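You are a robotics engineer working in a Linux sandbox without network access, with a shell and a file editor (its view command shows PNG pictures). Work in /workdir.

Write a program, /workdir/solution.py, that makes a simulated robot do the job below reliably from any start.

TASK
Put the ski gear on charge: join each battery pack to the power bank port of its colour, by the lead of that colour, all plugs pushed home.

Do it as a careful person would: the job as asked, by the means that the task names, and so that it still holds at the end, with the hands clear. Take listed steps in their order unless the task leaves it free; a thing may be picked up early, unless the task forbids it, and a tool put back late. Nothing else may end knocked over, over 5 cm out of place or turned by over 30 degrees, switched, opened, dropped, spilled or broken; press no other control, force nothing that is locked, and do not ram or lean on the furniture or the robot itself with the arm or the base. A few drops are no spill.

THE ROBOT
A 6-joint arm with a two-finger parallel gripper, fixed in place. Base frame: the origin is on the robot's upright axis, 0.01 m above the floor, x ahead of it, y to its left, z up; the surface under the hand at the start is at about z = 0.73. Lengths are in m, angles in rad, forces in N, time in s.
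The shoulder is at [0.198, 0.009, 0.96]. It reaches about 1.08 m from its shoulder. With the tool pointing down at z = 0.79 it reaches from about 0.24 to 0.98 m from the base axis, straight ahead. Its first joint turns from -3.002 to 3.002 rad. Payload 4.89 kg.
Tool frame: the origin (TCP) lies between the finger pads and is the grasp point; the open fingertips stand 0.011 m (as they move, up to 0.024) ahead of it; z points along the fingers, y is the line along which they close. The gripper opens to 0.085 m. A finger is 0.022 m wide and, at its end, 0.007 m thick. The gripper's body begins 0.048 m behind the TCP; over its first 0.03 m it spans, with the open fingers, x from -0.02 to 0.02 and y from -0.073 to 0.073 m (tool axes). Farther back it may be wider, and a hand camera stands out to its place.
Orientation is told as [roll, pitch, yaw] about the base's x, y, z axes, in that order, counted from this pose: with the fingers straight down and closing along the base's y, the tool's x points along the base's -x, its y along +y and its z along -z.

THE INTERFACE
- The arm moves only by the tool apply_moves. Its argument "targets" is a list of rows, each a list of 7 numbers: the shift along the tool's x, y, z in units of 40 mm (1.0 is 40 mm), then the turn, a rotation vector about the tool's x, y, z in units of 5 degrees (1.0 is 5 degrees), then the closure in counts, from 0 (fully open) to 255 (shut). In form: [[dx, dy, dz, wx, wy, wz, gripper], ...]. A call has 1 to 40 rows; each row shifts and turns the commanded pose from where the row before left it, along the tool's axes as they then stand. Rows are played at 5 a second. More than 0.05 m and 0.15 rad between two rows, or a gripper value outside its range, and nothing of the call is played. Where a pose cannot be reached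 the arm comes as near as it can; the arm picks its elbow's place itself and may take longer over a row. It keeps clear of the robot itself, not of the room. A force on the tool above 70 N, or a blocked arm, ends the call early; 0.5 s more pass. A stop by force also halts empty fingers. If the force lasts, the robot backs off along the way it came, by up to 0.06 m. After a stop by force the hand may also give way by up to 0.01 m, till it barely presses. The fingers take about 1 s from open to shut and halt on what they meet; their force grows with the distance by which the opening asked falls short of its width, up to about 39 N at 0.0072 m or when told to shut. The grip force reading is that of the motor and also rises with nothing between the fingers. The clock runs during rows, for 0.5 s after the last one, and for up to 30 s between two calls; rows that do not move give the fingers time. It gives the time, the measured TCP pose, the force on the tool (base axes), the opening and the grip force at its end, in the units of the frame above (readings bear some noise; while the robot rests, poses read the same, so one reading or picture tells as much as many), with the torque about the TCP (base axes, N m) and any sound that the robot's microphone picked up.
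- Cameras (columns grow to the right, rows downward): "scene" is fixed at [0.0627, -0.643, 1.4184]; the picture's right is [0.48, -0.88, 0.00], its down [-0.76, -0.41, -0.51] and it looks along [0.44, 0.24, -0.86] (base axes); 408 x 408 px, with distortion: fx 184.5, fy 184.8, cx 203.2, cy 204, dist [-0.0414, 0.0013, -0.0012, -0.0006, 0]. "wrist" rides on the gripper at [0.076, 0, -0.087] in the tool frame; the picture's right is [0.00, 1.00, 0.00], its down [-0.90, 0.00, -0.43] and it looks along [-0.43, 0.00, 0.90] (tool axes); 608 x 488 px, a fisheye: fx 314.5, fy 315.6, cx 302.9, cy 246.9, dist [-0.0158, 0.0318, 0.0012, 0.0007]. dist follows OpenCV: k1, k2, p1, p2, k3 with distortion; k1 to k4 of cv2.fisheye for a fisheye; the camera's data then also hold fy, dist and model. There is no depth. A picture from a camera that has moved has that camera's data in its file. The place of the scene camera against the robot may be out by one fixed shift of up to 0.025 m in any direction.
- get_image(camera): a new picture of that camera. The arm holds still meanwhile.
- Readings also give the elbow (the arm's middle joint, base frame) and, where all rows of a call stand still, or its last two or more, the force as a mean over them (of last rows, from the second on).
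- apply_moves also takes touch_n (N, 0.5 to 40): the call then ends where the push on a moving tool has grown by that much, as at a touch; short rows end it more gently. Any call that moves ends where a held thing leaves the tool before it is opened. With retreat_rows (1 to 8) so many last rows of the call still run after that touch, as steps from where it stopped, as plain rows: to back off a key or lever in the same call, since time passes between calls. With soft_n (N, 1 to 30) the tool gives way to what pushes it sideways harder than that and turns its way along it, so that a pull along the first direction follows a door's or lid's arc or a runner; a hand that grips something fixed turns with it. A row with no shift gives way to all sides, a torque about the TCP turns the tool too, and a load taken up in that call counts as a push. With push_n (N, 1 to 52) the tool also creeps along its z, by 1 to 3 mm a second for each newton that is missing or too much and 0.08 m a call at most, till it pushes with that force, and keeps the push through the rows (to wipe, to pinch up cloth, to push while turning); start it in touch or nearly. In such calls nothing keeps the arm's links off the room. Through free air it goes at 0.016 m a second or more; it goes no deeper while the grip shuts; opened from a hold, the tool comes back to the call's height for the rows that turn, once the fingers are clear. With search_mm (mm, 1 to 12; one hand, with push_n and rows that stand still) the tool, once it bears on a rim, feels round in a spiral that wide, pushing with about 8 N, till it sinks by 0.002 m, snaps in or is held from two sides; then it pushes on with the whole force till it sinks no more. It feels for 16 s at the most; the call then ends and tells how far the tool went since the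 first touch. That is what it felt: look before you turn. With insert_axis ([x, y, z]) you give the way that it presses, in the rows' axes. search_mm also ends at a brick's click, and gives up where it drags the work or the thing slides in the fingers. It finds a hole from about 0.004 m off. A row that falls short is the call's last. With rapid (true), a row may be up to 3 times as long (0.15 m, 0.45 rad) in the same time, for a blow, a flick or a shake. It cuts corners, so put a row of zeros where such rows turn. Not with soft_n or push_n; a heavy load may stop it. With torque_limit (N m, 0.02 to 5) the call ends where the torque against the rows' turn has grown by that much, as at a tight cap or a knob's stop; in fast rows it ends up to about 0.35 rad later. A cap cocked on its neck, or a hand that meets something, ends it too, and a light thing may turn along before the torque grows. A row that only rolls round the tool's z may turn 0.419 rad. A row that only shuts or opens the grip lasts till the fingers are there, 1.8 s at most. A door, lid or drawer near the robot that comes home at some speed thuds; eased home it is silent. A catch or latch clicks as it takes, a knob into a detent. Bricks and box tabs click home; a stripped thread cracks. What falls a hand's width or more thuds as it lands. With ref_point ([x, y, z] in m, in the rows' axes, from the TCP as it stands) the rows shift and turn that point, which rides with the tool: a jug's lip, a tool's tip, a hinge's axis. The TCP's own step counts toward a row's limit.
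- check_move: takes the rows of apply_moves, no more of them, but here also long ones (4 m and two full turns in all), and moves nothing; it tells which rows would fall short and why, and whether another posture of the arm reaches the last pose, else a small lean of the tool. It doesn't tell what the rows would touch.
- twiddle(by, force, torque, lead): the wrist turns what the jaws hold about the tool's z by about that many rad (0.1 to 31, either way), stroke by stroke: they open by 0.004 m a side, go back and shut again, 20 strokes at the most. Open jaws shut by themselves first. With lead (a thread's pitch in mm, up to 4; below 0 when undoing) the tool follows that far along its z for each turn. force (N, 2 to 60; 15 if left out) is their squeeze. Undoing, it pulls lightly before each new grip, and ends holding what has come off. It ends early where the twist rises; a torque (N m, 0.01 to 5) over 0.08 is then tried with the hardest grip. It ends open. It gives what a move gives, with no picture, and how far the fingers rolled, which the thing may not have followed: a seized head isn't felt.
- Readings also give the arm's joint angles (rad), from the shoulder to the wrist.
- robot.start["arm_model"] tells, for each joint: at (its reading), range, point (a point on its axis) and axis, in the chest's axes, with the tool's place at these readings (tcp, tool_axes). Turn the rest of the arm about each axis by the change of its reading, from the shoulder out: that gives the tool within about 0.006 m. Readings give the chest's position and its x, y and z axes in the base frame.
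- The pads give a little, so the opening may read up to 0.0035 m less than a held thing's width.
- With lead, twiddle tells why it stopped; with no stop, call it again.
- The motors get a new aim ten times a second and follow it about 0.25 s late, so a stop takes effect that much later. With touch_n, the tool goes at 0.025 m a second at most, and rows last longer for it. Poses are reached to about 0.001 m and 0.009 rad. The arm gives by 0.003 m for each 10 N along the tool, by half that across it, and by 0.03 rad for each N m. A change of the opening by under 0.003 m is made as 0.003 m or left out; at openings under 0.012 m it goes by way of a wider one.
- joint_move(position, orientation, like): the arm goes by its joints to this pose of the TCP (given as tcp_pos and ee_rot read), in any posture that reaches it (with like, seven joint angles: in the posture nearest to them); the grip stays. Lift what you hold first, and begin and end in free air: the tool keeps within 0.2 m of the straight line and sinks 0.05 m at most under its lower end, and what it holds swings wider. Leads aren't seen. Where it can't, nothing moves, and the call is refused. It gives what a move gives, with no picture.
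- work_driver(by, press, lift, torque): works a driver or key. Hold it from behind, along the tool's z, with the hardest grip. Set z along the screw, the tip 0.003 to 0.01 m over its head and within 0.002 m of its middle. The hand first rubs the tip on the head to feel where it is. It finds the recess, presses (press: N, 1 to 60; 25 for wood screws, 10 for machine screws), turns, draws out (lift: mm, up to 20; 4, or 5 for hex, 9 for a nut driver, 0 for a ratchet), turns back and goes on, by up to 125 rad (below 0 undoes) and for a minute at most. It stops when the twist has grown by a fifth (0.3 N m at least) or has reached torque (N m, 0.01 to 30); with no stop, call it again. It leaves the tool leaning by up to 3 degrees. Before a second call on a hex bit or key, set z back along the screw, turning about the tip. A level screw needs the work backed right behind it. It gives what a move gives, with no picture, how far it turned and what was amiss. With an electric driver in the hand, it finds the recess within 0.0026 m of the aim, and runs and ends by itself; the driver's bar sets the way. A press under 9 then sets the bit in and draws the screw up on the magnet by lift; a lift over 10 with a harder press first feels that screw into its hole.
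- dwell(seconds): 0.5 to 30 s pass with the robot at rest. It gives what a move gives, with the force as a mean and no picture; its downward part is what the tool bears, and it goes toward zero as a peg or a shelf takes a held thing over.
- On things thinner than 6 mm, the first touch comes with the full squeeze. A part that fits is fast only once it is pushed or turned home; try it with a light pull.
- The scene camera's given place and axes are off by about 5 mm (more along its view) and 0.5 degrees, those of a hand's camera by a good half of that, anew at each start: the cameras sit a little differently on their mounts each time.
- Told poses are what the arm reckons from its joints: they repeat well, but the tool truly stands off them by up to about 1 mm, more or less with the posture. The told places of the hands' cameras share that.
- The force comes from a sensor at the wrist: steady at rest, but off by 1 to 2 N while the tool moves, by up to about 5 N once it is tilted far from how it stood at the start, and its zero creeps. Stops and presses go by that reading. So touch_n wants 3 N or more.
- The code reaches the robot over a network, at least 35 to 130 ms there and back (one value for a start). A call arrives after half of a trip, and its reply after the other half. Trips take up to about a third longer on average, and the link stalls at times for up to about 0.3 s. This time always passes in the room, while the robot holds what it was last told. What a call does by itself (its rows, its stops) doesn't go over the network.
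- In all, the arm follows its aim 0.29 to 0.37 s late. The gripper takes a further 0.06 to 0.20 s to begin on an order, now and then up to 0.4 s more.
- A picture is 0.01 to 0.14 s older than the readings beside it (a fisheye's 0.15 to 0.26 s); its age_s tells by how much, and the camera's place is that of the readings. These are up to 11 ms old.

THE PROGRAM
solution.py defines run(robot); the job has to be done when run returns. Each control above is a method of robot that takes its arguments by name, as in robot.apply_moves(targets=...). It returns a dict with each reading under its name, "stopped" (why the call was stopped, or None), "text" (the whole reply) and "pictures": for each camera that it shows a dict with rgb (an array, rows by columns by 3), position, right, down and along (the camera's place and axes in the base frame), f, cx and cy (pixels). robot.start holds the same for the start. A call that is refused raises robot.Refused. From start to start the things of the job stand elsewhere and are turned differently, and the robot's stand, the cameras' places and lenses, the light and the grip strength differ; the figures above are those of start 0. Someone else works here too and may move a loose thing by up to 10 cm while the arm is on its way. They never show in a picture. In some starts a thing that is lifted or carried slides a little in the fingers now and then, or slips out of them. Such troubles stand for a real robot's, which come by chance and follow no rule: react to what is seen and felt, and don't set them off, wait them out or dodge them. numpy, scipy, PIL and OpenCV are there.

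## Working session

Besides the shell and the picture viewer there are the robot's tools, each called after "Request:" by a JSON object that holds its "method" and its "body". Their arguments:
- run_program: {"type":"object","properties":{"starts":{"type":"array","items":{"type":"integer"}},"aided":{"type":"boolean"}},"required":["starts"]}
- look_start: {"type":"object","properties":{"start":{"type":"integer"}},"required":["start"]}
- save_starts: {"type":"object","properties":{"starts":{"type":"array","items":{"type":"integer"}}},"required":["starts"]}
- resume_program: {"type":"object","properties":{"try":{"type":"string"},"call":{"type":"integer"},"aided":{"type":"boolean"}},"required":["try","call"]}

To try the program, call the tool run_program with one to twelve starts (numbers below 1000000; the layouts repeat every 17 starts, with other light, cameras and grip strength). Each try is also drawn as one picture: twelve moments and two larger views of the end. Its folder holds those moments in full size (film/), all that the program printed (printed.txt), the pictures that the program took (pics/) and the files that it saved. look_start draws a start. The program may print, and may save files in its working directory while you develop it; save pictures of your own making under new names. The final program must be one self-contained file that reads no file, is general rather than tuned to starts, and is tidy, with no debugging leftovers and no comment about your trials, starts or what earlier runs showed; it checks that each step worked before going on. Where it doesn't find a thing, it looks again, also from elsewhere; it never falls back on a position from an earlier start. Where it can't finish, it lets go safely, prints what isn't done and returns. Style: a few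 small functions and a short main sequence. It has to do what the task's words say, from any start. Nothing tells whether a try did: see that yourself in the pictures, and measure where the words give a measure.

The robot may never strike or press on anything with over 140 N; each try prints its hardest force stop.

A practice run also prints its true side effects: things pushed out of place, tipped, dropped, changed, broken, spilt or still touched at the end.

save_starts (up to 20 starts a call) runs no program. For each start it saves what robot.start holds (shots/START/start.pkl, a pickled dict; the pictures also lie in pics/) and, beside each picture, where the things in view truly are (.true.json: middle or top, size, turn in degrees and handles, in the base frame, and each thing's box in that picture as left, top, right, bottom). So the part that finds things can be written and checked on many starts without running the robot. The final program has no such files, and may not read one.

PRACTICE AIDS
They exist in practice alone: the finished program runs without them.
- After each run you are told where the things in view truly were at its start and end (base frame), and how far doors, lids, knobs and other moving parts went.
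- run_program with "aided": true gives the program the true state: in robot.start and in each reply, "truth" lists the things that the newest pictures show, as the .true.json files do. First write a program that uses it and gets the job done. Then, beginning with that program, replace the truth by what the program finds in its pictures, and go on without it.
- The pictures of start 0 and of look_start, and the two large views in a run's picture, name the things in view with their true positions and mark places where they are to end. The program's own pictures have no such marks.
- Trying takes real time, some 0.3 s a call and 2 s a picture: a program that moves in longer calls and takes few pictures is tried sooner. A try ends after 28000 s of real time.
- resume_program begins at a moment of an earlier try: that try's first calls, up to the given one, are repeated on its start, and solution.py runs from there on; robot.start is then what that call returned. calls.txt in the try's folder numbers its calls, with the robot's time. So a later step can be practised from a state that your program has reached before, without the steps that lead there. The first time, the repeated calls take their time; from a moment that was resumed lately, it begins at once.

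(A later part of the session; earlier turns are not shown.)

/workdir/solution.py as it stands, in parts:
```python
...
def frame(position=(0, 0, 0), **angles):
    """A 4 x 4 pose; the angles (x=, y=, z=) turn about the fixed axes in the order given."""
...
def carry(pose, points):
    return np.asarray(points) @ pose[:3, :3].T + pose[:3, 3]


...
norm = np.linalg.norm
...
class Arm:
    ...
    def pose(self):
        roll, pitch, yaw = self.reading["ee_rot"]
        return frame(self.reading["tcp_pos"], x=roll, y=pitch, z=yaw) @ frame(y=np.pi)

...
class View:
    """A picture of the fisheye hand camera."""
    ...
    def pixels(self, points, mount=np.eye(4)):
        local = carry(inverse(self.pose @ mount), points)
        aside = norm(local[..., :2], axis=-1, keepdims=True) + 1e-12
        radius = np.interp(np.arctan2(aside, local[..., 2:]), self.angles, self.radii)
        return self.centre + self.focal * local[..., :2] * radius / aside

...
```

```bash
cd /workdir && ls && ls parts dev runs && cat parts/a_head.py
```

```text
dev
parts
pics
runs
shots
solution.py
start0
dev:
a.png
ba0.py
base.py
cam.py
grid.py
hs.py
m_scene0.png
m_scene1.png
m_wrist0.png
m_wrist1.png
masks.py
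meas.py
mont.py
show.py
tr.py

parts:
a_head.py
x1.py
x2.py
x3.py
z_debug.py

runs:
002_start1
003_start4
004_start17
004_start19
004_start22
004_start26
004_start27
004_start28
004_start29
004_start30
004_start31
005_start30
006_start0
006_start11
006_start19
006_start4
007_start4
008_start4
009_start1
009_start10
009_start11
009_start13
009_start14
009_start2
009_start3
009_start5
009_start6
009_start9
import itertools
from dataclasses import dataclass

import cv2
import numpy as np
from scipy import ndimage
from scipy.optimize import least_squares
from scipy.spatial.transform import Rotation

COLOURS = ("blue", "green", "yellow", "orange", "red")
TABLE_GUESS = 0.74
SOCKET_HEIGHT = 0.045
PORT_PITCH = 0.034
UP = np.array([0.0, 0.0, 1.0])


class Failed(Exception):
    """A step did not work out."""


def frame(position=(0, 0, 0), **angles):
    """A 4 x 4 pose; the angles (x=, y=, z=) turn about the fixed axes in the order given."""
    pose = np.eye(4)
    pose[:3, 3] = position
    if angles:
        pose[:3, :3] = Rotation.from_euler("".join(angles), list(angles.values())).as_matrix().reshape(3, 3)
    return pose


def nudge(change):
    """The pose given by a shift and a rotation vector."""
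    pose = frame(change[:3])
    pose[:3, :3] = Rotation.from_rotvec(change[3:6]).as_matrix()
    return pose


def carry(pose, points):
    return np.asarray(points) @ pose[:3, :3].T + pose[:3, 3]


inverse = np.linalg.inv
norm = np.linalg.norm
HAND_DOWN = frame(x=np.pi, z=-np.pi / 2)


def hand_pose(position, heading, lean):
    """Fingers down and leaning toward the local y, the camera behind them."""
    return frame(position, x=lean, z=heading) @ HAND_DOWN


class Arm:
    """Straight moves between poses in the base frame."""

    def __init__(self, robot):
        self.robot = robot
        self.reading = robot.start
        self.closure = 0.0
        self.mount = np.eye(4)
        self.told_camera = inverse(self.pose) @ View(robot.get_image(camera="wrist")["pictures"]["wrist"]).pose

    @property
    def pose(self):
        roll, pitch, yaw = self.reading["ee_rot"]
        return frame(self.reading["tcp_pos"], x=roll, y=pitch, z=yaw) @ frame(y=np.pi)

    @property
    def camera(self):
        return self.told_camera @ self.mount

    @property
    def force(self):
        return np.array(self.reading["contact_force"])

    def rows(self, goals, step):
        rows, here = [], self.pose
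        for goal in goals:
            change = inverse(here) @ goal
            shift, turn = change[:3, 3], Rotation.from_matrix(change[:3, :3]).as_rotvec()
            count = int(max(norm(shift) / step, norm(turn) / 0.13)) + 1
            for i in range(count):
                local = Rotation.from_rotvec(-turn * i / count).apply(shift / count)
                rows.append([*(local / 0.04).tolist(), *(np.degrees(turn / count) / 5).tolist(), self.closure])
            here = goal
        return rows

    def still(self, count):
        return [[0, 0, 0, 0, 0, 0, self.closure]] * count

    def play(self, rows, **options):
        for first in range(0, len(rows), 40):
            self.reading = self.robot.apply_moves(targets=rows[first:first + 40], **options)
            if self.reading["stopped"] or "out of reach" in self.reading["text"]:
                return False
        return True

    def move(self, *goals, step=0.04, **options):
        return self.play(self.rows(goals, step) + self.still(2), **options)

    def reaches(self, *goals):
        return "every row is in reach" in self.robot.check_move(targets=self.rows(goals, 0.5)[:40])["text"]

    def open_to(self, width):
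        self.closure = float(np.clip(255 * (1 - width / 0.0853), 0, 255))
        self.play(self.still(3))

    def look(self):
        return View(self.robot.get_image(camera="wrist")["pictures"]["wrist"], self.mount)


class View:
    """A picture of the fisheye hand camera."""

    def __init__(self, picture, mount=np.eye(4)):
        self.rgb = picture["rgb"].astype(np.float32)
        self.pose = frame(picture["position"])
        self.pose[:3, :3] = np.transpose([picture["right"], picture["down"], picture["along"]])
        self.pose = self.pose @ mount
        self.focal = np.array([picture["f"], picture["fy"]])
        self.centre = np.array([picture["cx"], picture["cy"]])
        self.angles = np.linspace(0, np.pi, 2000)
        self.radii = self.angles * np.polyval([*picture["dist"][3::-1], 1], self.angles ** 2)
        self.masks = colour_masks(self.rgb)

    def pixels(self, points, mount=np.eye(4)):
        local = carry(inverse(self.pose @ mount), points)
        aside = norm(local[..., :2], axis=-1, keepdims=True) + 1e-12
        radius = np.interp(np.arctan2(aside, local[..., 2:]), self.angles, self.radii)
        return self.centre + self.focal * local[..., :2] * radius / aside

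    def on_plane(self, pixels, point, normal):
        offset = (np.asarray(pixels) - self.centre) / self.focal
        radius = norm(offset, axis=-1, keepdims=True) + 1e-12
        angle = np.interp(radius, self.radii, self.angles)
        rays = np.concatenate([offset / radius * np.sin(angle), np.cos(angle)], -1) @ self.pose[:3, :3].T
        eye = self.pose[:3, 3]
        return eye + rays * ((point - eye) @ normal / (rays @ normal))[..., None]


def colour_masks(rgb):
    rgb = cv2.GaussianBlur(rgb, (0, 0), 0.6)
    hue, saturation, value = cv2.split(cv2.cvtColor(rgb, cv2.COLOR_RGB2HSV))
    chroma = saturation * value
    woody = (abs(hue - 33) < 12) & (chroma > 45) & (chroma < 135)
    wood = np.median(chroma[woody]) if woody.any() else 85
    return {
        "blue": (abs(hue - 220) < 30) & (chroma > 25),
        "green": (abs(hue - 125) < 45) & (chroma > 30) & (saturation > 0.2),
        "yellow": (abs(hue - 58) < 12) & ((chroma > 90) | (chroma > 25) & (value > 230)),
        "orange": (abs(hue - 33) < 13) & (chroma > wood * 1.3),
        "red": ((hue < 16) | (hue > 340)) & (chroma > 70),
    }


def blobs(mask, least):
    count, labels, stats, centres = cv2.connectedComponentsWithStats(mask.astype(np.uint8))
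    return [(labels == i, centres[i]) for i in range(1, count) if stats[i, cv2.CC_STAT_AREA] >= least]


def rack_frame(middle, along):
    """x along the rack, y into the sockets (away from the robot), z up."""
    heading = np.arctan2(along[1], along[0])
    return frame(middle, z=heading if np.cross(along, middle)[2] > 0 else heading + np.pi)


def spot_bank(view):
    """The bank shows as five evenly spaced patches, one of each colour."""
    found = [(colour, view.on_plane(centre, UP * (TABLE_GUESS + SOCKET_HEIGHT), UP))
             for colour in COLOURS for _, centre in blobs(ndimage.binary_opening(view.masks[colour], np.ones((2, 2))), 20)]
    places = np.array([place for _, place in found])
    best, least = None, 0.008
    for first, last in itertools.combinations(places, 2):
        if abs(norm(last - first) / (4 * PORT_PITCH) - 1) < 0.15:
            gaps = norm(np.linspace(first, last, 5)[:, None] - places, axis=2)
            if len({found[i][0] for i in gaps.argmin(1)}) == 5 and gaps.min(1).max() < least:
                best, least = rack_frame((first + last) / 2, last - first), gaps.min(1).max()
    return best


def find_bank(arm):
    """Look round from high up, beginning on the side where the hand is."""
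    x, y, _ = arm.pose[:3, 3]
    bearings = sorted((-1.2, -0.6, 0.0, 0.6, 1.2), key=lambda bearing: abs(bearing - np.arctan2(y, x)))
    arm.move(frame(UP * (1.13 - arm.pose[2, 3])) @ arm.pose)
    for reach, bearing in itertools.product((0.5, 0.62, 0.42), bearings):
        place = np.array([reach * np.cos(bearing), reach * np.sin(bearing), 1.13])
        swing = np.linspace(0, bearing - np.arctan2(arm.pose[1, 3], arm.pose[0, 3]), 5)
        arm.move(*[frame(z=angle) @ arm.pose for angle in swing], hand_pose(place, bearing - np.pi / 2, 0.35))
        rack = spot_bank(arm.look())
        if rack is not None:
            return rack
    raise Failed("the power bank was not found")


def aim(arm, target, heading, lean, distance):
    """The hand's pose that has the target in the middle of its picture."""
    pose = hand_pose((0, 0, 0), heading, lean)
    return frame(target - carry(pose @ arm.camera, (0, 0, distance))) @ pose


def spot_holes(view, rack):
    """Pixels of the sockets: dark holes wholly ringed by one colour, on the rack's face."""
    value, holes = view.rgb.max(2), {}
    for colour, mask in view.masks.items():
        for hole, centre in blobs(ndimage.binary_fill_holes(mask) & ~mask, 20):
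            around = np.median(value[ndimage.binary_dilation(hole, iterations=3) & mask])
            dark = np.clip(2.2 - 3 * value / around, 0, 1) * hole
            x, _, z = carry(inverse(rack), view.on_plane(centre, rack[:3, 3], rack[:3, 1]))
            if abs(z) > 0.03 or dark.sum() < 0.25 * hole.sum():
                continue
            kind = "flat" if abs(x) < 2.7 * PORT_PITCH else "round"
            outline = carry(inverse(rack), view.on_plane(np.argwhere(dark > 0.5)[:, ::-1], rack[:3, 3], rack[:3, 1]))
            width, _, height = np.ptp(outline, axis=0)
            if abs(width - (0.013 if kind == "flat" else 0.006)) < 0.0035 and height < 0.009:
                holes[colour, kind] = np.array(ndimage.center_of_mass(dark)[::-1])
    return holes


def triangulate(sightings, rack):
    """The sockets' places and the error of the camera's mount, fitted together."""
    first = {name: view.on_plane(pixel, rack[:3, 3], rack[:3, 1]) for view, name, pixel in sightings}

    def misfit(x):
        places, mount = dict(zip(first, x[6:].reshape(-1, 3))), nudge(x)
        errors = [view.pixels(places[name], mount) - pixel for view, name, pixel in sightings]
        return np.concatenate([*errors, x[:3] / 0.006, x[3:6] / 0.012])

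    fit = least_squares(misfit, np.concatenate([np.zeros(6), *first.values()]), loss="soft_l1", x_scale=0.001)
    debug("ba", len(sightings), np.std(fit.fun[:-6]), abs(fit.fun).max(), fit.x[:6] * 1000)
    return dict(zip(first, fit.x[6:].reshape(-1, 3))), nudge(fit.x)


def survey_rack(arm):
    """Find the ten sockets from several sides."""
    rack, sightings = find_bank(arm), []
    heading = np.arctan2(rack[1, 0], rack[0, 0])
    stations = [(0, 0, 0.55), (-0.19, 0, 0.55), (-0.12, 0.6, 0.55), (0, 0, 0.2), (0.06, -0.6, 0.55), (0.15, 0, 0.55),
                (0.1, 0, 0.7), (-0.1, 0, 0.7), (0.22, -0.3, 0.7), (-0.25, 0.3, 0.7)]
    for number, (along, turn, lean) in enumerate(stations):
        arm.move(aim(arm, carry(rack, (along, 0, 0)), heading + turn, lean, 0.21))
        view = arm.look()
        sightings += [(view, name, pixel) for name, pixel in spot_holes(view, rack).items()]
        names = [name for _, name, _ in sightings]
        if number >= 5 and sum(names.count(name) >= 2 for name in set(names)) == 2 * len(COLOURS):
            sockets, arm.mount = triangulate(sightings, rack)
            places = np.array(list(sockets.values()))
            return rack_frame(places.mean(0), np.linalg.svd(places - places.mean(0))[2][0]), sockets
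    raise Failed("not all sockets were found")
```

```bash
cd /workdir && cat parts/z_debug.py parts/x1.py parts/x2.py; cat dev/show.py dev/masks.py dev/grid.py; nproc; free -g
```

```text
import pickle as _pickle, time as _time
np.set_printoptions(precision=2, suppress=True, linewidth=200)
_LOG = []
_STATE = {"n": 0, "truth": {}, "live": False}


def debug(*a):
    line = f"[{_STATE['n']}] " + " ".join(f"{x:.4g}" if isinstance(x, float) else str(x) for x in a)
    if _STATE["live"]:
        open("log.txt", "a").write(line + "\n")
    elif not _STATE.get("quiet"):
        print(line)


class _Spy:
    def __init__(self, robot):
        self._r = robot; self.start = robot.start; self.Refused = robot.Refused
        for t in robot.start.get("truth", []) or []: _STATE["truth"][t["name"]] = t

    def __getattr__(self, name):
        def call(**kw):
            r = getattr(self._r, name)(**kw)
            _STATE["n"] += 1
            for t in r.get("truth", []) or []: _STATE["truth"][t["name"]] = t
            if name == "get_image":
                _pickle.dump({"pic": r["pictures"][kw["camera"]], "truth": r.get("truth"), "reading": _STATE.get("last"), "note": _STATE.get("note")}, open(f"v{_STATE['n']:04d}.pkl", "wb"))
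                debug("|picture", kw["camera"])
            elif name == "check_move":
                if "short" in r["text"]: debug("|check", r["text"][:140])
            else:
                _STATE["last"] = {k: v for k, v in r.items() if k not in ("pictures", "truth")}
                usual = ("time", "tcp_pos", "ee_rot", "contact_force", "torque", "gripper_width", "grasp_force", "joint", "elbow", "chest", "truth", "mean force")
                extra = [l for l in r["text"].split("\n") if not l.startswith(usual)]
                debug("|" + name, len(kw.get("targets", [])), {k: v for k, v in kw.items() if k not in ("targets", "insert_axis")} or "", "t", r["time"], r["tcp_pos"], "F", r["contact_force"], "w", r["gripper_width"], r["grasp_force"], r["stopped"] or "", *extra)
            return r
        return call


_run = run


def run(robot):
    _STATE["live"] = True
    t, c = _time.time(), _time.process_time()
    try:
        _run(_Spy(robot))
    finally:
        debug("real", _time.time() - t, "cpu", _time.process_time() - c)


def run(robot):
    arm = Arm(robot)
    try:
        rack, sockets = survey_rack(arm)
    except Failed as e:
        debug("FAILED", e); return
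    _pickle.dump((rack, sockets, arm.mount), open("rack.pkl", "wb"))
    heading = np.arctan2(rack[1, 0], rack[0, 0])
    for x in (0.15, -0.15):
        arm.move(aim(arm, carry(rack, (x, -0.11, -0.045)), heading, 0.0, 0.27)); arm.look()
    for c, lean in (("orange", 0.45), ("red", 0.1), ("yellow", 0.45), ("blue", 0.1)):
        t = _STATE["truth"][c + " flat plug"]
        arm.move(aim(arm, np.array(t["centre"]), heading, lean, 0.19)); arm.look()


def grip_pose(lean, corner):
    h = hand_pose((0, 0, 0), 0, lean)
    return frame(np.array(corner) - carry(h, (0.011, 0, 0.024))) @ h


def true_plug(name):
    t = _STATE["truth"][f"{name[0]} {name[1]} plug"]
    return frame(t["centre"], z=np.radians(t["yaw"])) @ frame((0, -0.001, 0)), t


def tell(rack, name, sockets):
    for kind in ("flat", "round"):
        P, t = true_plug((name[0], kind))
        debug("   true", kind, (carry(inverse(rack), P[:3, 3]) - carry(inverse(rack), sockets[name[0], kind])) * 1000, "yaw", (t["yaw"] - np.degrees(np.arctan2(rack[1, 0], rack[0, 0])) + 180) % 360 - 180, t["tilt"], t["foot_top_z"])


def run(robot):
    arm = Arm(robot)
    rack, sockets = survey_rack(arm)
    _pickle.dump((rack, sockets, arm.mount), open("rack.pkl", "wb"))
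    heading = np.arctan2(rack[1, 0], rack[0, 0]); table = rack[2, 3] - SOCKET_HEIGHT
    for name in itertools.product(COLOURS, ("flat", "round")):
        debug("==", name)
        width = 0.017 if name[1] == "flat" else 0.013
        P, t = true_plug(name); P[2, 3] = table + 0.0057
        G = grip_pose(0.45, (0, -0.009, -0.005))
        arm.open_to(width + 0.014)
        arm.move(frame(UP * 0.09) @ P @ G, frame(UP * 0.03) @ P @ G); arm.look()
        P, t = true_plug(name); P[2, 3] = table + 0.0057
        arm.move(frame(UP * 0.006) @ P @ G)
        arm.move(frame(UP * -0.004) @ P @ G, step=0.001, touch_n=4)
        debug("touch at", (arm.pose[2, 3] - (P @ G)[2, 3]) * 1000)
        arm.move(frame(UP * 0.0015) @ arm.pose)
        arm.open_to(0)
        arm.look()
        P2, t = true_plug(name); P2[2, 3] = P[2, 3]
        G = inverse(P2) @ arm.pose; debug("G", G[:3, 3] * 1000)
        G = hand_pose((0, G[1, 3], G[2, 3]), 0, 0.45)
        S = frame(sockets[name], z=heading)
        at = lambda gap: S @ frame((0, -0.025 - gap, 0)) @ G
        arm.move(frame(UP * 0.06) @ arm.pose, frame(UP * 0.03) @ at(0.03), at(0.006), step=0.02)
        arm.look(); tell(rack, name, sockets)
        arm.move(at(0.002))
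        axis = (arm.pose[:3, :3].T @ rack[:3, 1]).tolist()
        arm.play(arm.still(10), push_n=30, search_mm=4, insert_axis=axis)
        debug("depth", carry(inverse(S), (arm.pose @ inverse(G))[:3, 3]) * 1000)
        arm.look(); tell(rack, name, sockets)
        arm.open_to(width + 0.008)
        arm.move(arm.pose @ frame((0, 0, -0.06)))
        arm.move(aim(arm, carry(S, (0, -0.1, -0.045)), heading, 0.3, 0.26)); arm.look(); tell(rack, name, sockets)
import sys, cv2, numpy as np, pickle, glob
d,cols,scale=glob.glob('runs/'+sys.argv[1])[0],int(sys.argv[2]),float(sys.argv[3])
ims=[]
for n in sys.argv[4:]:
    f=sorted(glob.glob(d+'/v*.pkl'))[int(n)] if int(n)<0 else f'{d}/v{int(n):04d}.pkl'
    im=pickle.load(open(f,'rb'))['pic']['rgb'][...,::-1].copy()
    im=cv2.resize(im,(int(608*scale),int(488*scale)),interpolation=cv2.INTER_CUBIC if scale>=1 else cv2.INTER_AREA)
    cv2.putText(im,f[-8:-4],(5,15),0,.5,(0,255,255),1); ims.append(im)
while len(ims)%cols: ims.append(ims[0]*0)
cv2.imwrite('dev/a.png',np.vstack([np.hstack(ims[j:j+cols]) for j in range(0,len(ims),cols)]))
import sys; sys.path.insert(0,'.')
import pickle,numpy as np,cv2,glob,solution as S
PAL={'blue':(255,80,0),'green':(0,200,0),'yellow':(0,255,255),'orange':(0,140,255),'red':(0,0,220)}
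out=[]
for a in sys.argv[1:]:
    d,n=a.split(':'); d=glob.glob('runs/'+d)[0]
    f=sorted(glob.glob(d+'/v*.pkl'))[int(n)] if int(n)<0 else f'{d}/v{int(n):04d}.pkl'
    v=S.View(pickle.load(open(f,'rb'))['pic']); im=v.rgb[...,::-1].astype(np.uint8); m=(im.mean(2,keepdims=True)*0.25+0*im).astype(np.uint8)
    for c,k in v.masks.items(): m[k]=PAL[c]
    out.append(cv2.resize(np.hstack([im,m]),None,fx=.7,fy=.7,interpolation=cv2.INTER_AREA))
if len(out)%2: out.append(out[0]*0)
cv2.imwrite('dev/a.png',np.vstack([np.hstack(out[i:i+2]) for i in range(0,len(out),2)]))
import sys, cv2, numpy as np
out,cols,scale=sys.argv[1],int(sys.argv[2]),float(sys.argv[3])
ims=[]
for f in sys.argv[4:]:
    im=cv2.imread(f)
    if ims: im=cv2.resize(im,ims[0].shape[1::-1],interpolation=cv2.INTER_CUBIC if scale>=1 else cv2.INTER_AREA)
    else: im=cv2.resize(im,None,fx=scale,fy=scale,interpolation=cv2.INTER_CUBIC if scale>=1 else cv2.INTER_AREA)
    cv2.putText(im,f.split('/')[-1][:14],(5,15),0,.5,(0,255,255),1); ims.append(im)
while len(ims)%cols: ims.append(ims[0]*0)
cv2.imwrite(out,np.vstack([np.hstack(ims[j:j+cols]) for j in range(0,len(ims),cols)]))
2
               total        used        free      shared  buff/cache   available
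Mem:               3           0           3           0           0           3
Swap:              0           0           0
```

```bash
cd /workdir && ls runs/009_start1 runs/009_start9 && python - <<'E'
import glob,pickle,cv2,numpy as np
ims=[]
for d in ['1','3','5','6']:
    fs=sorted(glob.glob(f'runs/009_start{d}/v*.pkl'))
    for f in fs[-6:-4]:
        im=pickle.load(open(f,'rb'))['pic']['rgb'][...,::-1].copy()
        cv2.putText(im,d,(5,15),0,.5,(0,255,255),1); ims.append(im)
cv2.imwrite('dev/a.png',np.vstack([np.hstack([ims[i+1],ims[i]]) for i in range(0,6,2)]))
E
```

```text
runs/009_start1:
calls.txt
film
film.png
log.txt
pics
printed.txt
rack.pkl
solution.py
v0001.pkl
v0004.pkl
v0006.pkl
v0008.pkl
v0010.pkl
v0012.pkl
v0014.pkl
v0016.pkl
v0018.pkl
v0020.pkl
v0022.pkl
v0024.pkl
v0026.pkl
v0028.pkl
v0030.pkl
v0032.pkl

runs/009_start9:
calls.txt
film
film.png
log.txt
pics
printed.txt
rack.pkl
solution.py
v0001.pkl
v0004.pkl
v0006.pkl
v0008.pkl
v0010.pkl
v0012.pkl
v0014.pkl
v0016.pkl
v0018.pkl
v0020.pkl
v0022.pkl
v0024.pkl
v0026.pkl
v0028.pkl
v0030.pkl
v0032.pkl
```

View /workdir/dev/a.png

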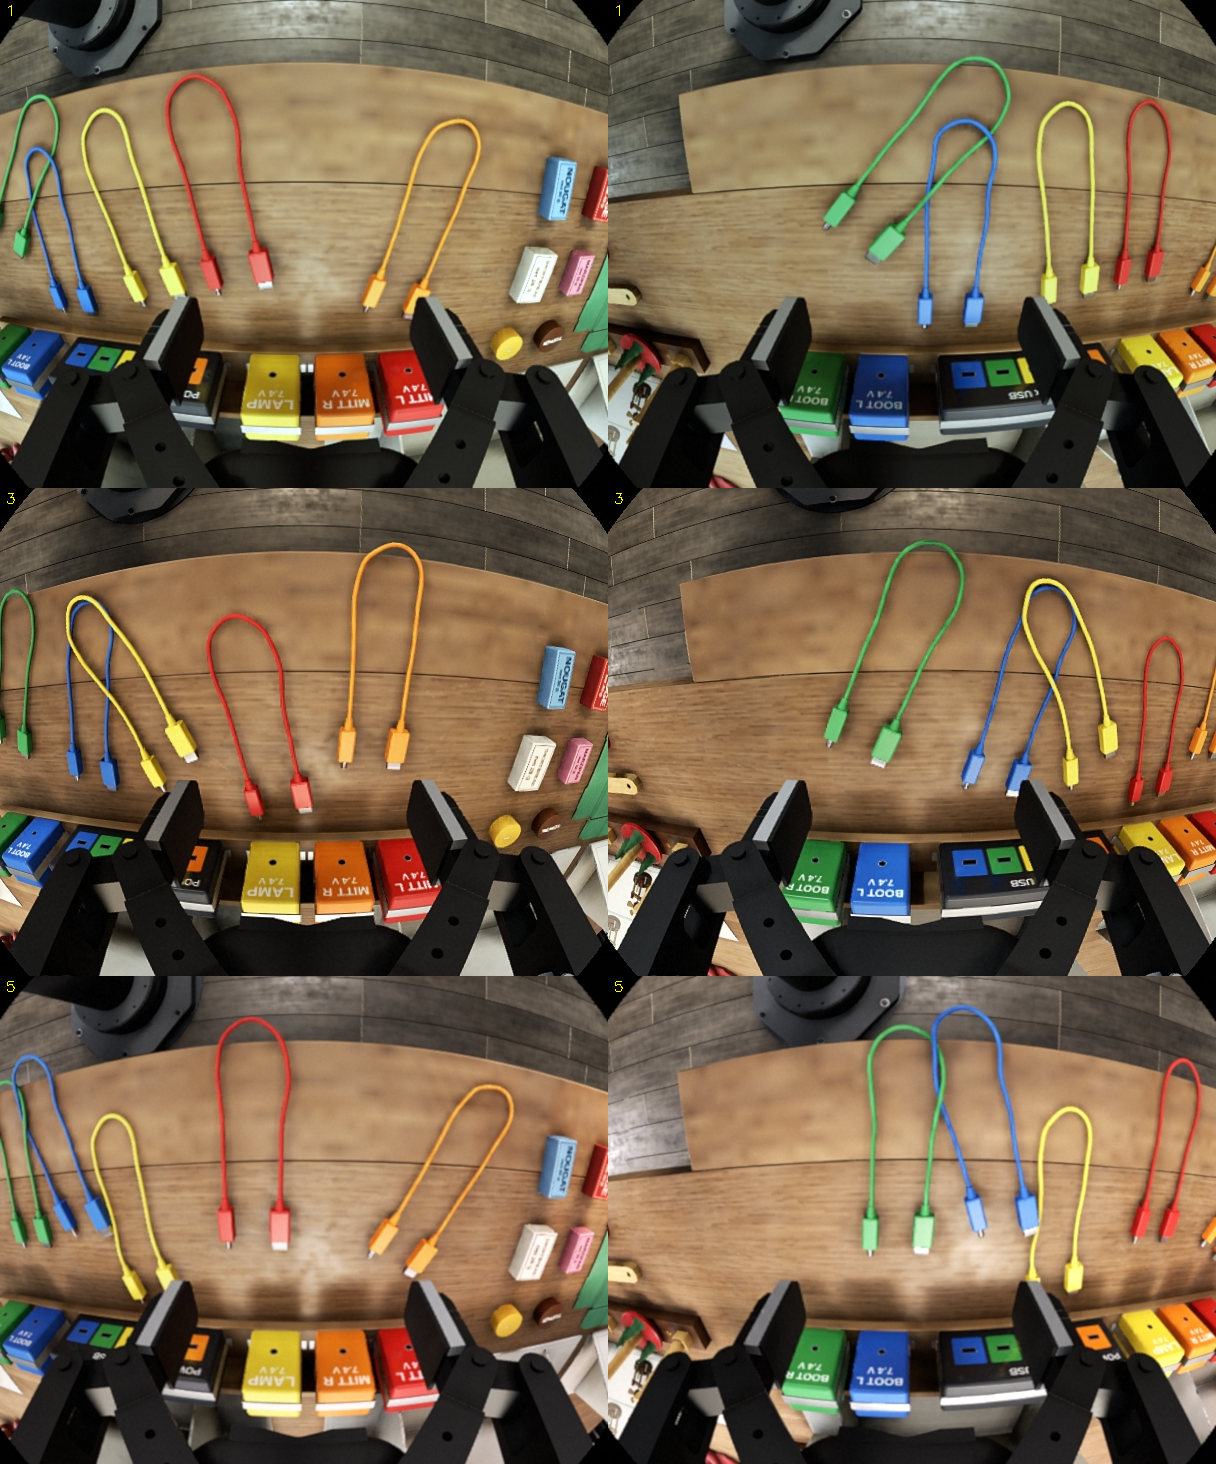

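```bash
cd /workdir && cat > dev/data.py <<'E'
import sys; sys.path.insert(0,'/workdir')
import glob,pickle,cv2,numpy as np, itertools
import solution as S
def runs(pat='00[69]*'):
    for d in sorted(glob.glob('/workdir/runs/'+pat)):
        try: rack,sockets,mount=pickle.load(open(d+'/rack.pkl','rb'))[:3]
        except Exception: continue
        yield d,rack,sockets,mount,sorted(glob.glob(d+'/v*.pkl'))
def load(f): return pickle.load(open(f,'rb'))
def plugs(truth):
    return {tuple(t['name'].split()[:2]):(S.frame(t['centre'],z=np.radians(t['yaw']))@S.frame((0,-0.001,0))) for t in truth or [] if t['name'].endswith('plug')}
E
cat > dev/col.py <<'E'
from data import *
D={}
for d,rack,sockets,mount,fs in runs():
    for f in fs[1:]:
        r=load(f); v=S.View(r['pic'],mount)
        for (c,k),P in plugs(r['truth']).items():
            if np.linalg.norm(P[:3,3]-v.pose[:3,3])>0.3: continue
            w=.0085 if k=='flat' else .0065
            px=v.pixels(S.carry(P,np.array(list(itertools.product((-1,1),repeat=3)))*[w-.002,.012,.0035]))
            if px[:,1].max()>285 or px.min()<20 or px[:,0].max()>590: continue
            m=np.zeros(v.rgb.shape[:2],np.uint8); cv2.fillConvexPoly(m,cv2.convexHull(px.round().astype(np.int32)),1)
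            D.setdefault((d,c),[]).append(v.rgb[m>0])
        for (c,k),p in sockets.items():
            if np.linalg.norm(p-v.pose[:3,3])>0.3: continue
            g=np.array([[x,0,z] for x in np.linspace(-.009,.009,12) for z in (-.008,-.007,.007,.008)])
            px=v.pixels(p+g@rack[:3,:3].T)
            if px[:,1].max()>285 or px.min()<20 or px[:,0].max()>590: continue
            px=px.round().astype(int); D.setdefault((d,c+'S'),[]).append(v.rgb[px[:,1],px[:,0]])
        g=np.random.uniform([-.3,-.24,-.045],[.3,-.02,-.045],(3000,3)); px=v.pixels(S.carry(rack,g))
        px=px[(px[:,1]<285)&(px.min(1)>40)&(px[:,0]<570)].round().astype(int)
        anym=cv2.dilate(np.any(list(v.masks.values()),0).astype(np.uint8),np.ones((11,11)))
        px=px[anym[px[:,1],px[:,0]]==0]
        D.setdefault((d,'wood'),[]).append(v.rgb[px[:,1],px[:,0]])
D={k:np.concatenate(v) for k,v in D.items()}
pickle.dump(D,open('/workdir/dev/col.pkl','wb'))
E
cd dev && python col.py && cat > colplot.py <<'E'
import pickle,numpy as np,cv2
D=pickle.load(open('col.pkl','rb'))
PAL={'blue':(255,80,0),'green':(0,200,0),'yellow':(0,255,255),'orange':(0,140,255),'red':(0,0,255),'wood':(150,150,150),'yellowS':(255,255,0),'orangeS':(255,0,255),'redS':(120,120,255)}
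ds=sorted({k[0] for k in D}); tiles=[]
for d in ds[:12]:
    im=np.zeros((380,380,3),np.uint8)
    for g in range(-50,250,50):
        cv2.line(im,(int((g+40)*1.5),0),(int((g+40)*1.5),380),(50,50,50) if g else (110,110,110)); cv2.line(im,(0,int(350-g*1.5)),(380,int(350-g*1.5)),(50,50,50) if g else (110,110,110))
    for c,col in PAL.items():
        if (d,c) not in D: continue
        p=D[d,c]; p=p[np.random.permutation(len(p))[:4000]]
        x=((p[:,0]-p[:,1]+40)*1.5+np.random.rand(len(p))).astype(int); y=(350-(p[:,1]-p[:,2])*1.5+np.random.rand(len(p))).astype(int)
        ok=(x>=0)&(x<380)&(y>=0)&(y<380); im[y[ok],x[ok]]=col
    cv2.putText(im,d.split('/')[-1],(200,15),0,.5,(255,255,255),1); tiles.append(im)
cv2.imwrite('a.png',np.vstack([np.hstack(tiles[i:i+4]) for i in range(0,12,4)]))
E
python colplot.py
```

```text
(no output)
```

View /workdir/dev/a.png

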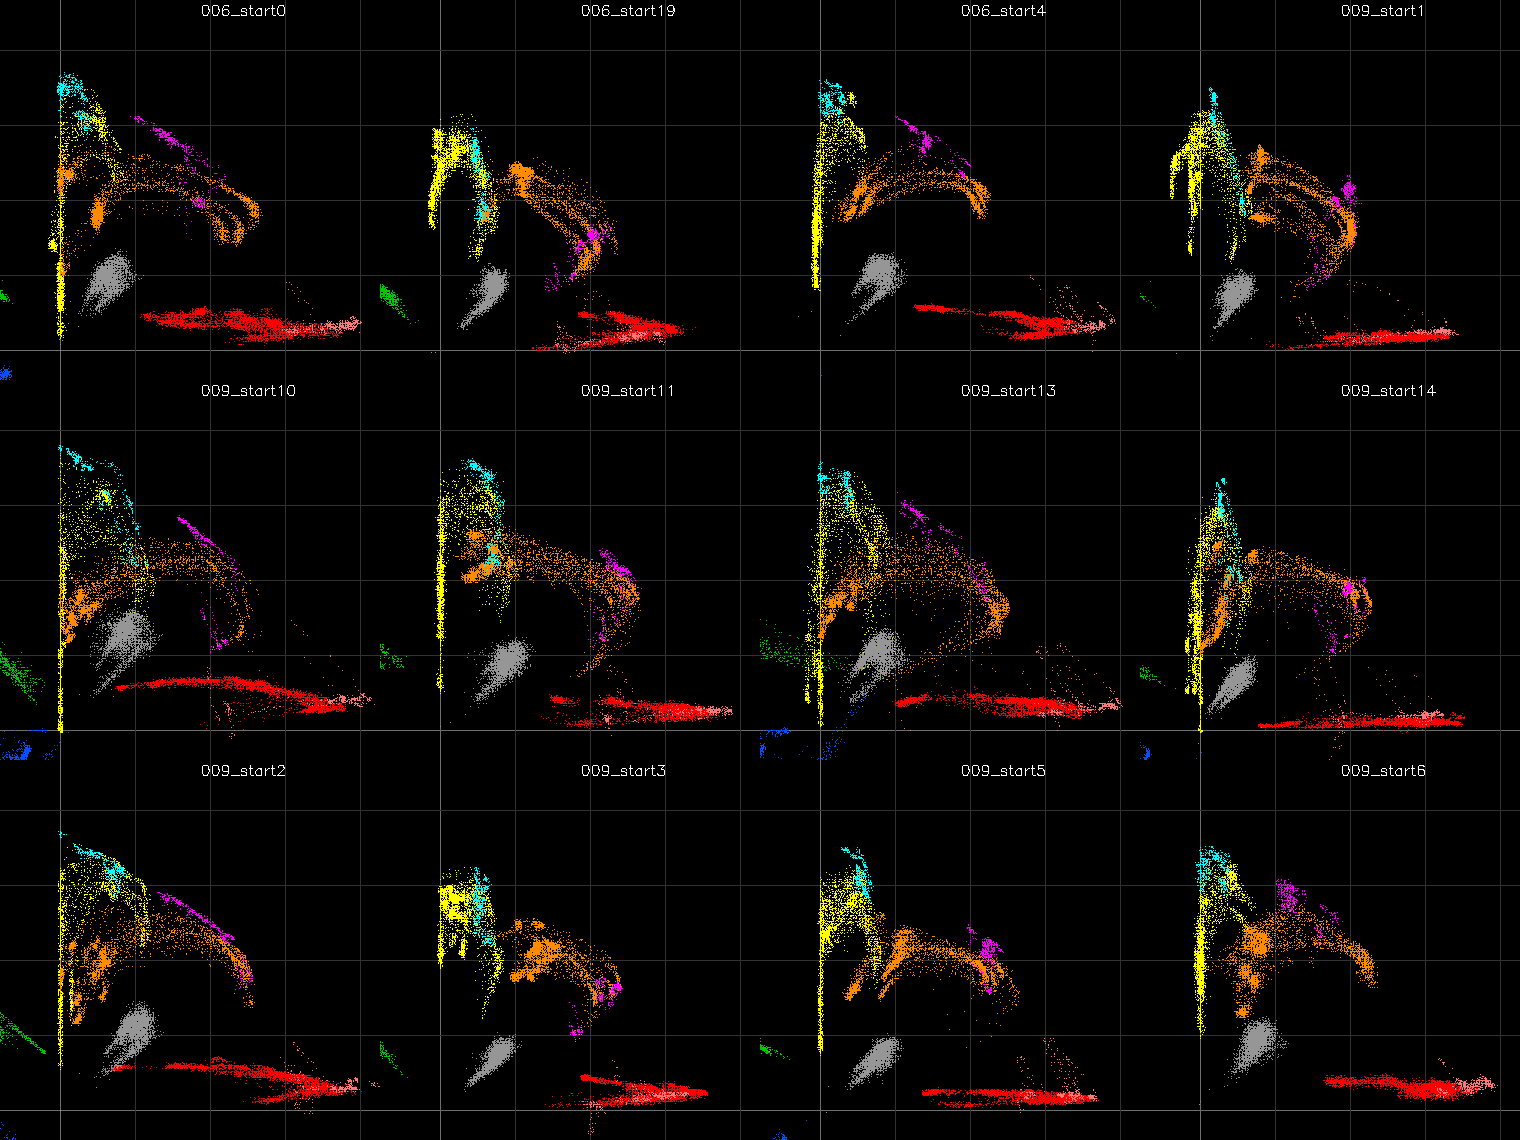

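```bash
cd /workdir && python - <<'E'
import glob,pickle,cv2,numpy as np
ims=[]
for d in ['13','10','14']:
    fs=sorted(glob.glob(f'runs/009_start{d}/v*.pkl'))
    for f in [fs[-5],fs[-4],fs[-3]]:
        im=pickle.load(open(f,'rb'))['pic']['rgb'][:360,40:568,::-1].copy()
        cv2.putText(im,d,(5,15),0,.5,(0,255,255),1); ims.append(im)
cv2.imwrite('dev/a.png',np.vstack([np.hstack(ims[i:i+3]) for i in range(0,9,3)]))
E
```

```text
(no output)
```

View /workdir/dev/a.png

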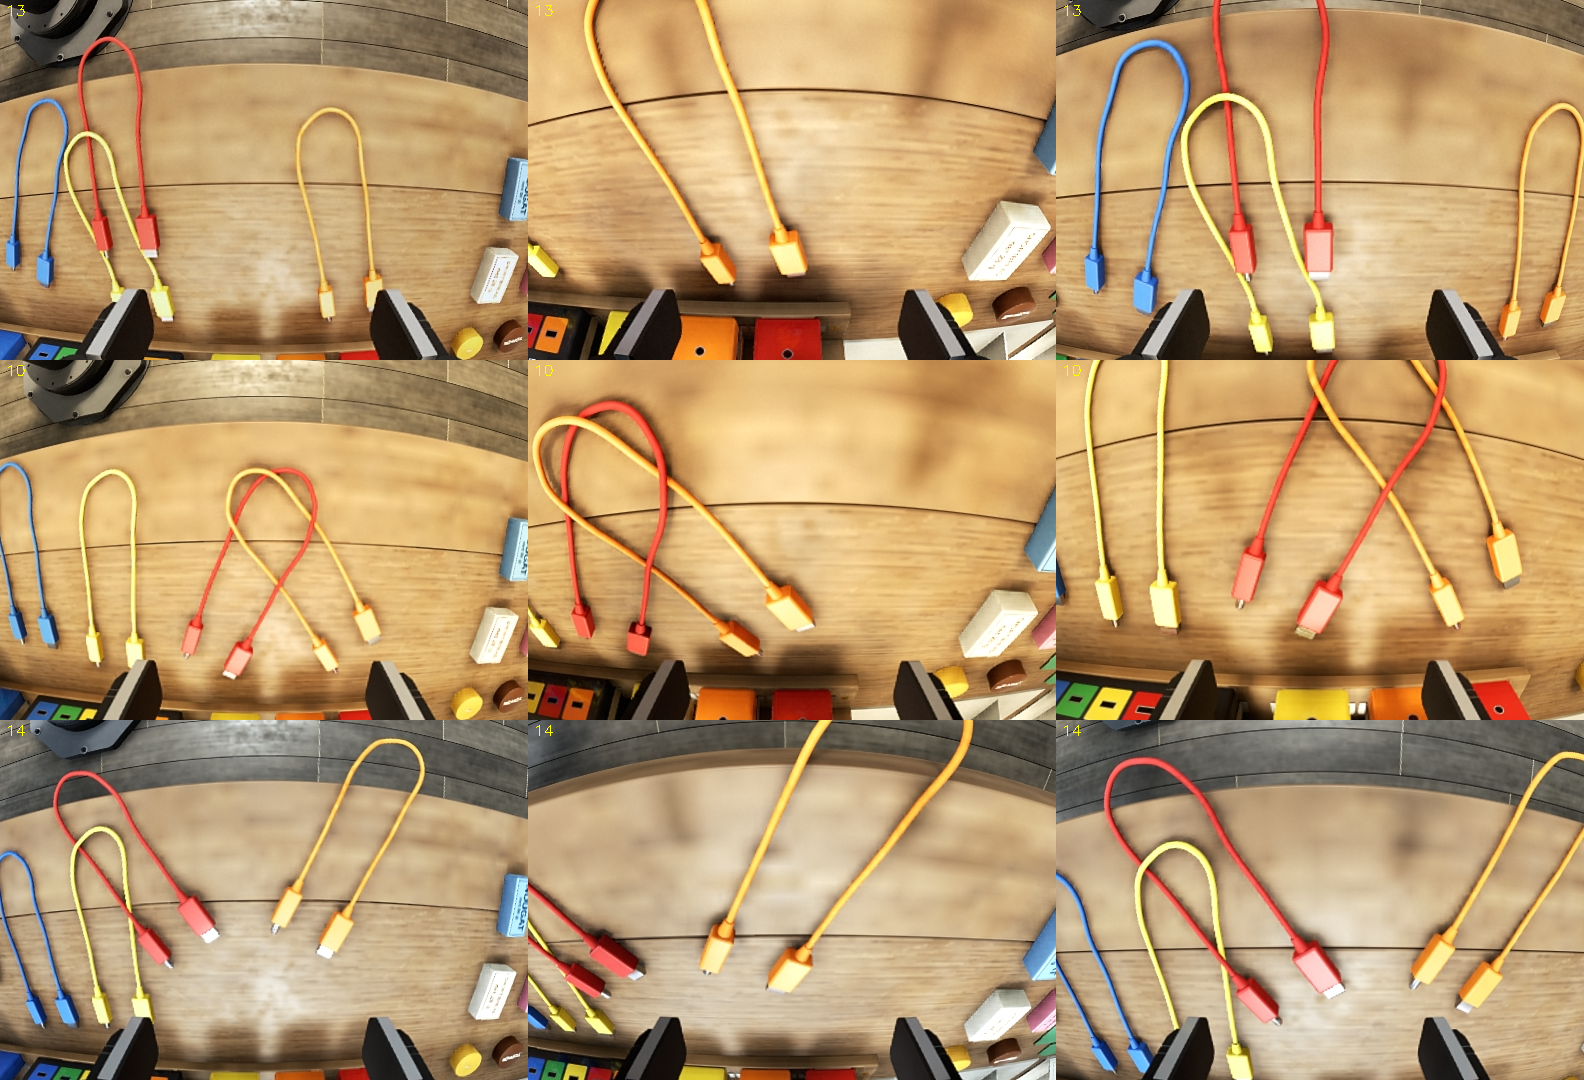

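```bash
cd /workdir/dev && cat > colplot.py <<'E'
import pickle,numpy as np,cv2
D=pickle.load(open('col.pkl','rb'))
PAL={'wood':(150,150,150),'yellow':(0,255,255),'orange':(0,140,255),'red':(0,0,255),'yellowS':(255,255,0),'orangeS':(255,0,255)}
ds=sorted({k[0] for k in D}); tiles=[]
for d in ds[:12]:
    im=np.zeros((390,390,3),np.uint8)
    for g in range(0,260,50):
        cv2.line(im,(int(g*1.5),0),(int(g*1.5),390),(50,50,50)); cv2.line(im,(0,int(385-g*1.5)),(390,int(385-g*1.5)),(50,50,50))
    for c,col in PAL.items():
        if (d,c) not in D: continue
        p=D[d,c]; p=p[np.random.permutation(len(p))[:5000]]
        x=((p[:,2])*1.5+np.random.rand(len(p))).astype(int); y=(385-(p[:,1])*1.5+np.random.rand(len(p))).astype(int)
        im[y,x]=col
    cv2.putText(im,d.split('/')[-1]+str(np.percentile(D[d,'yellow'],95,axis=0).astype(int)),(100,375),0,.5,(255,255,255),1); tiles.append(im)
cv2.imwrite('a.png',np.vstack([np.hstack(tiles[i:i+4]) for i in range(0,12,4)]))
E
python colplot.py
```

```text
(no output)
```

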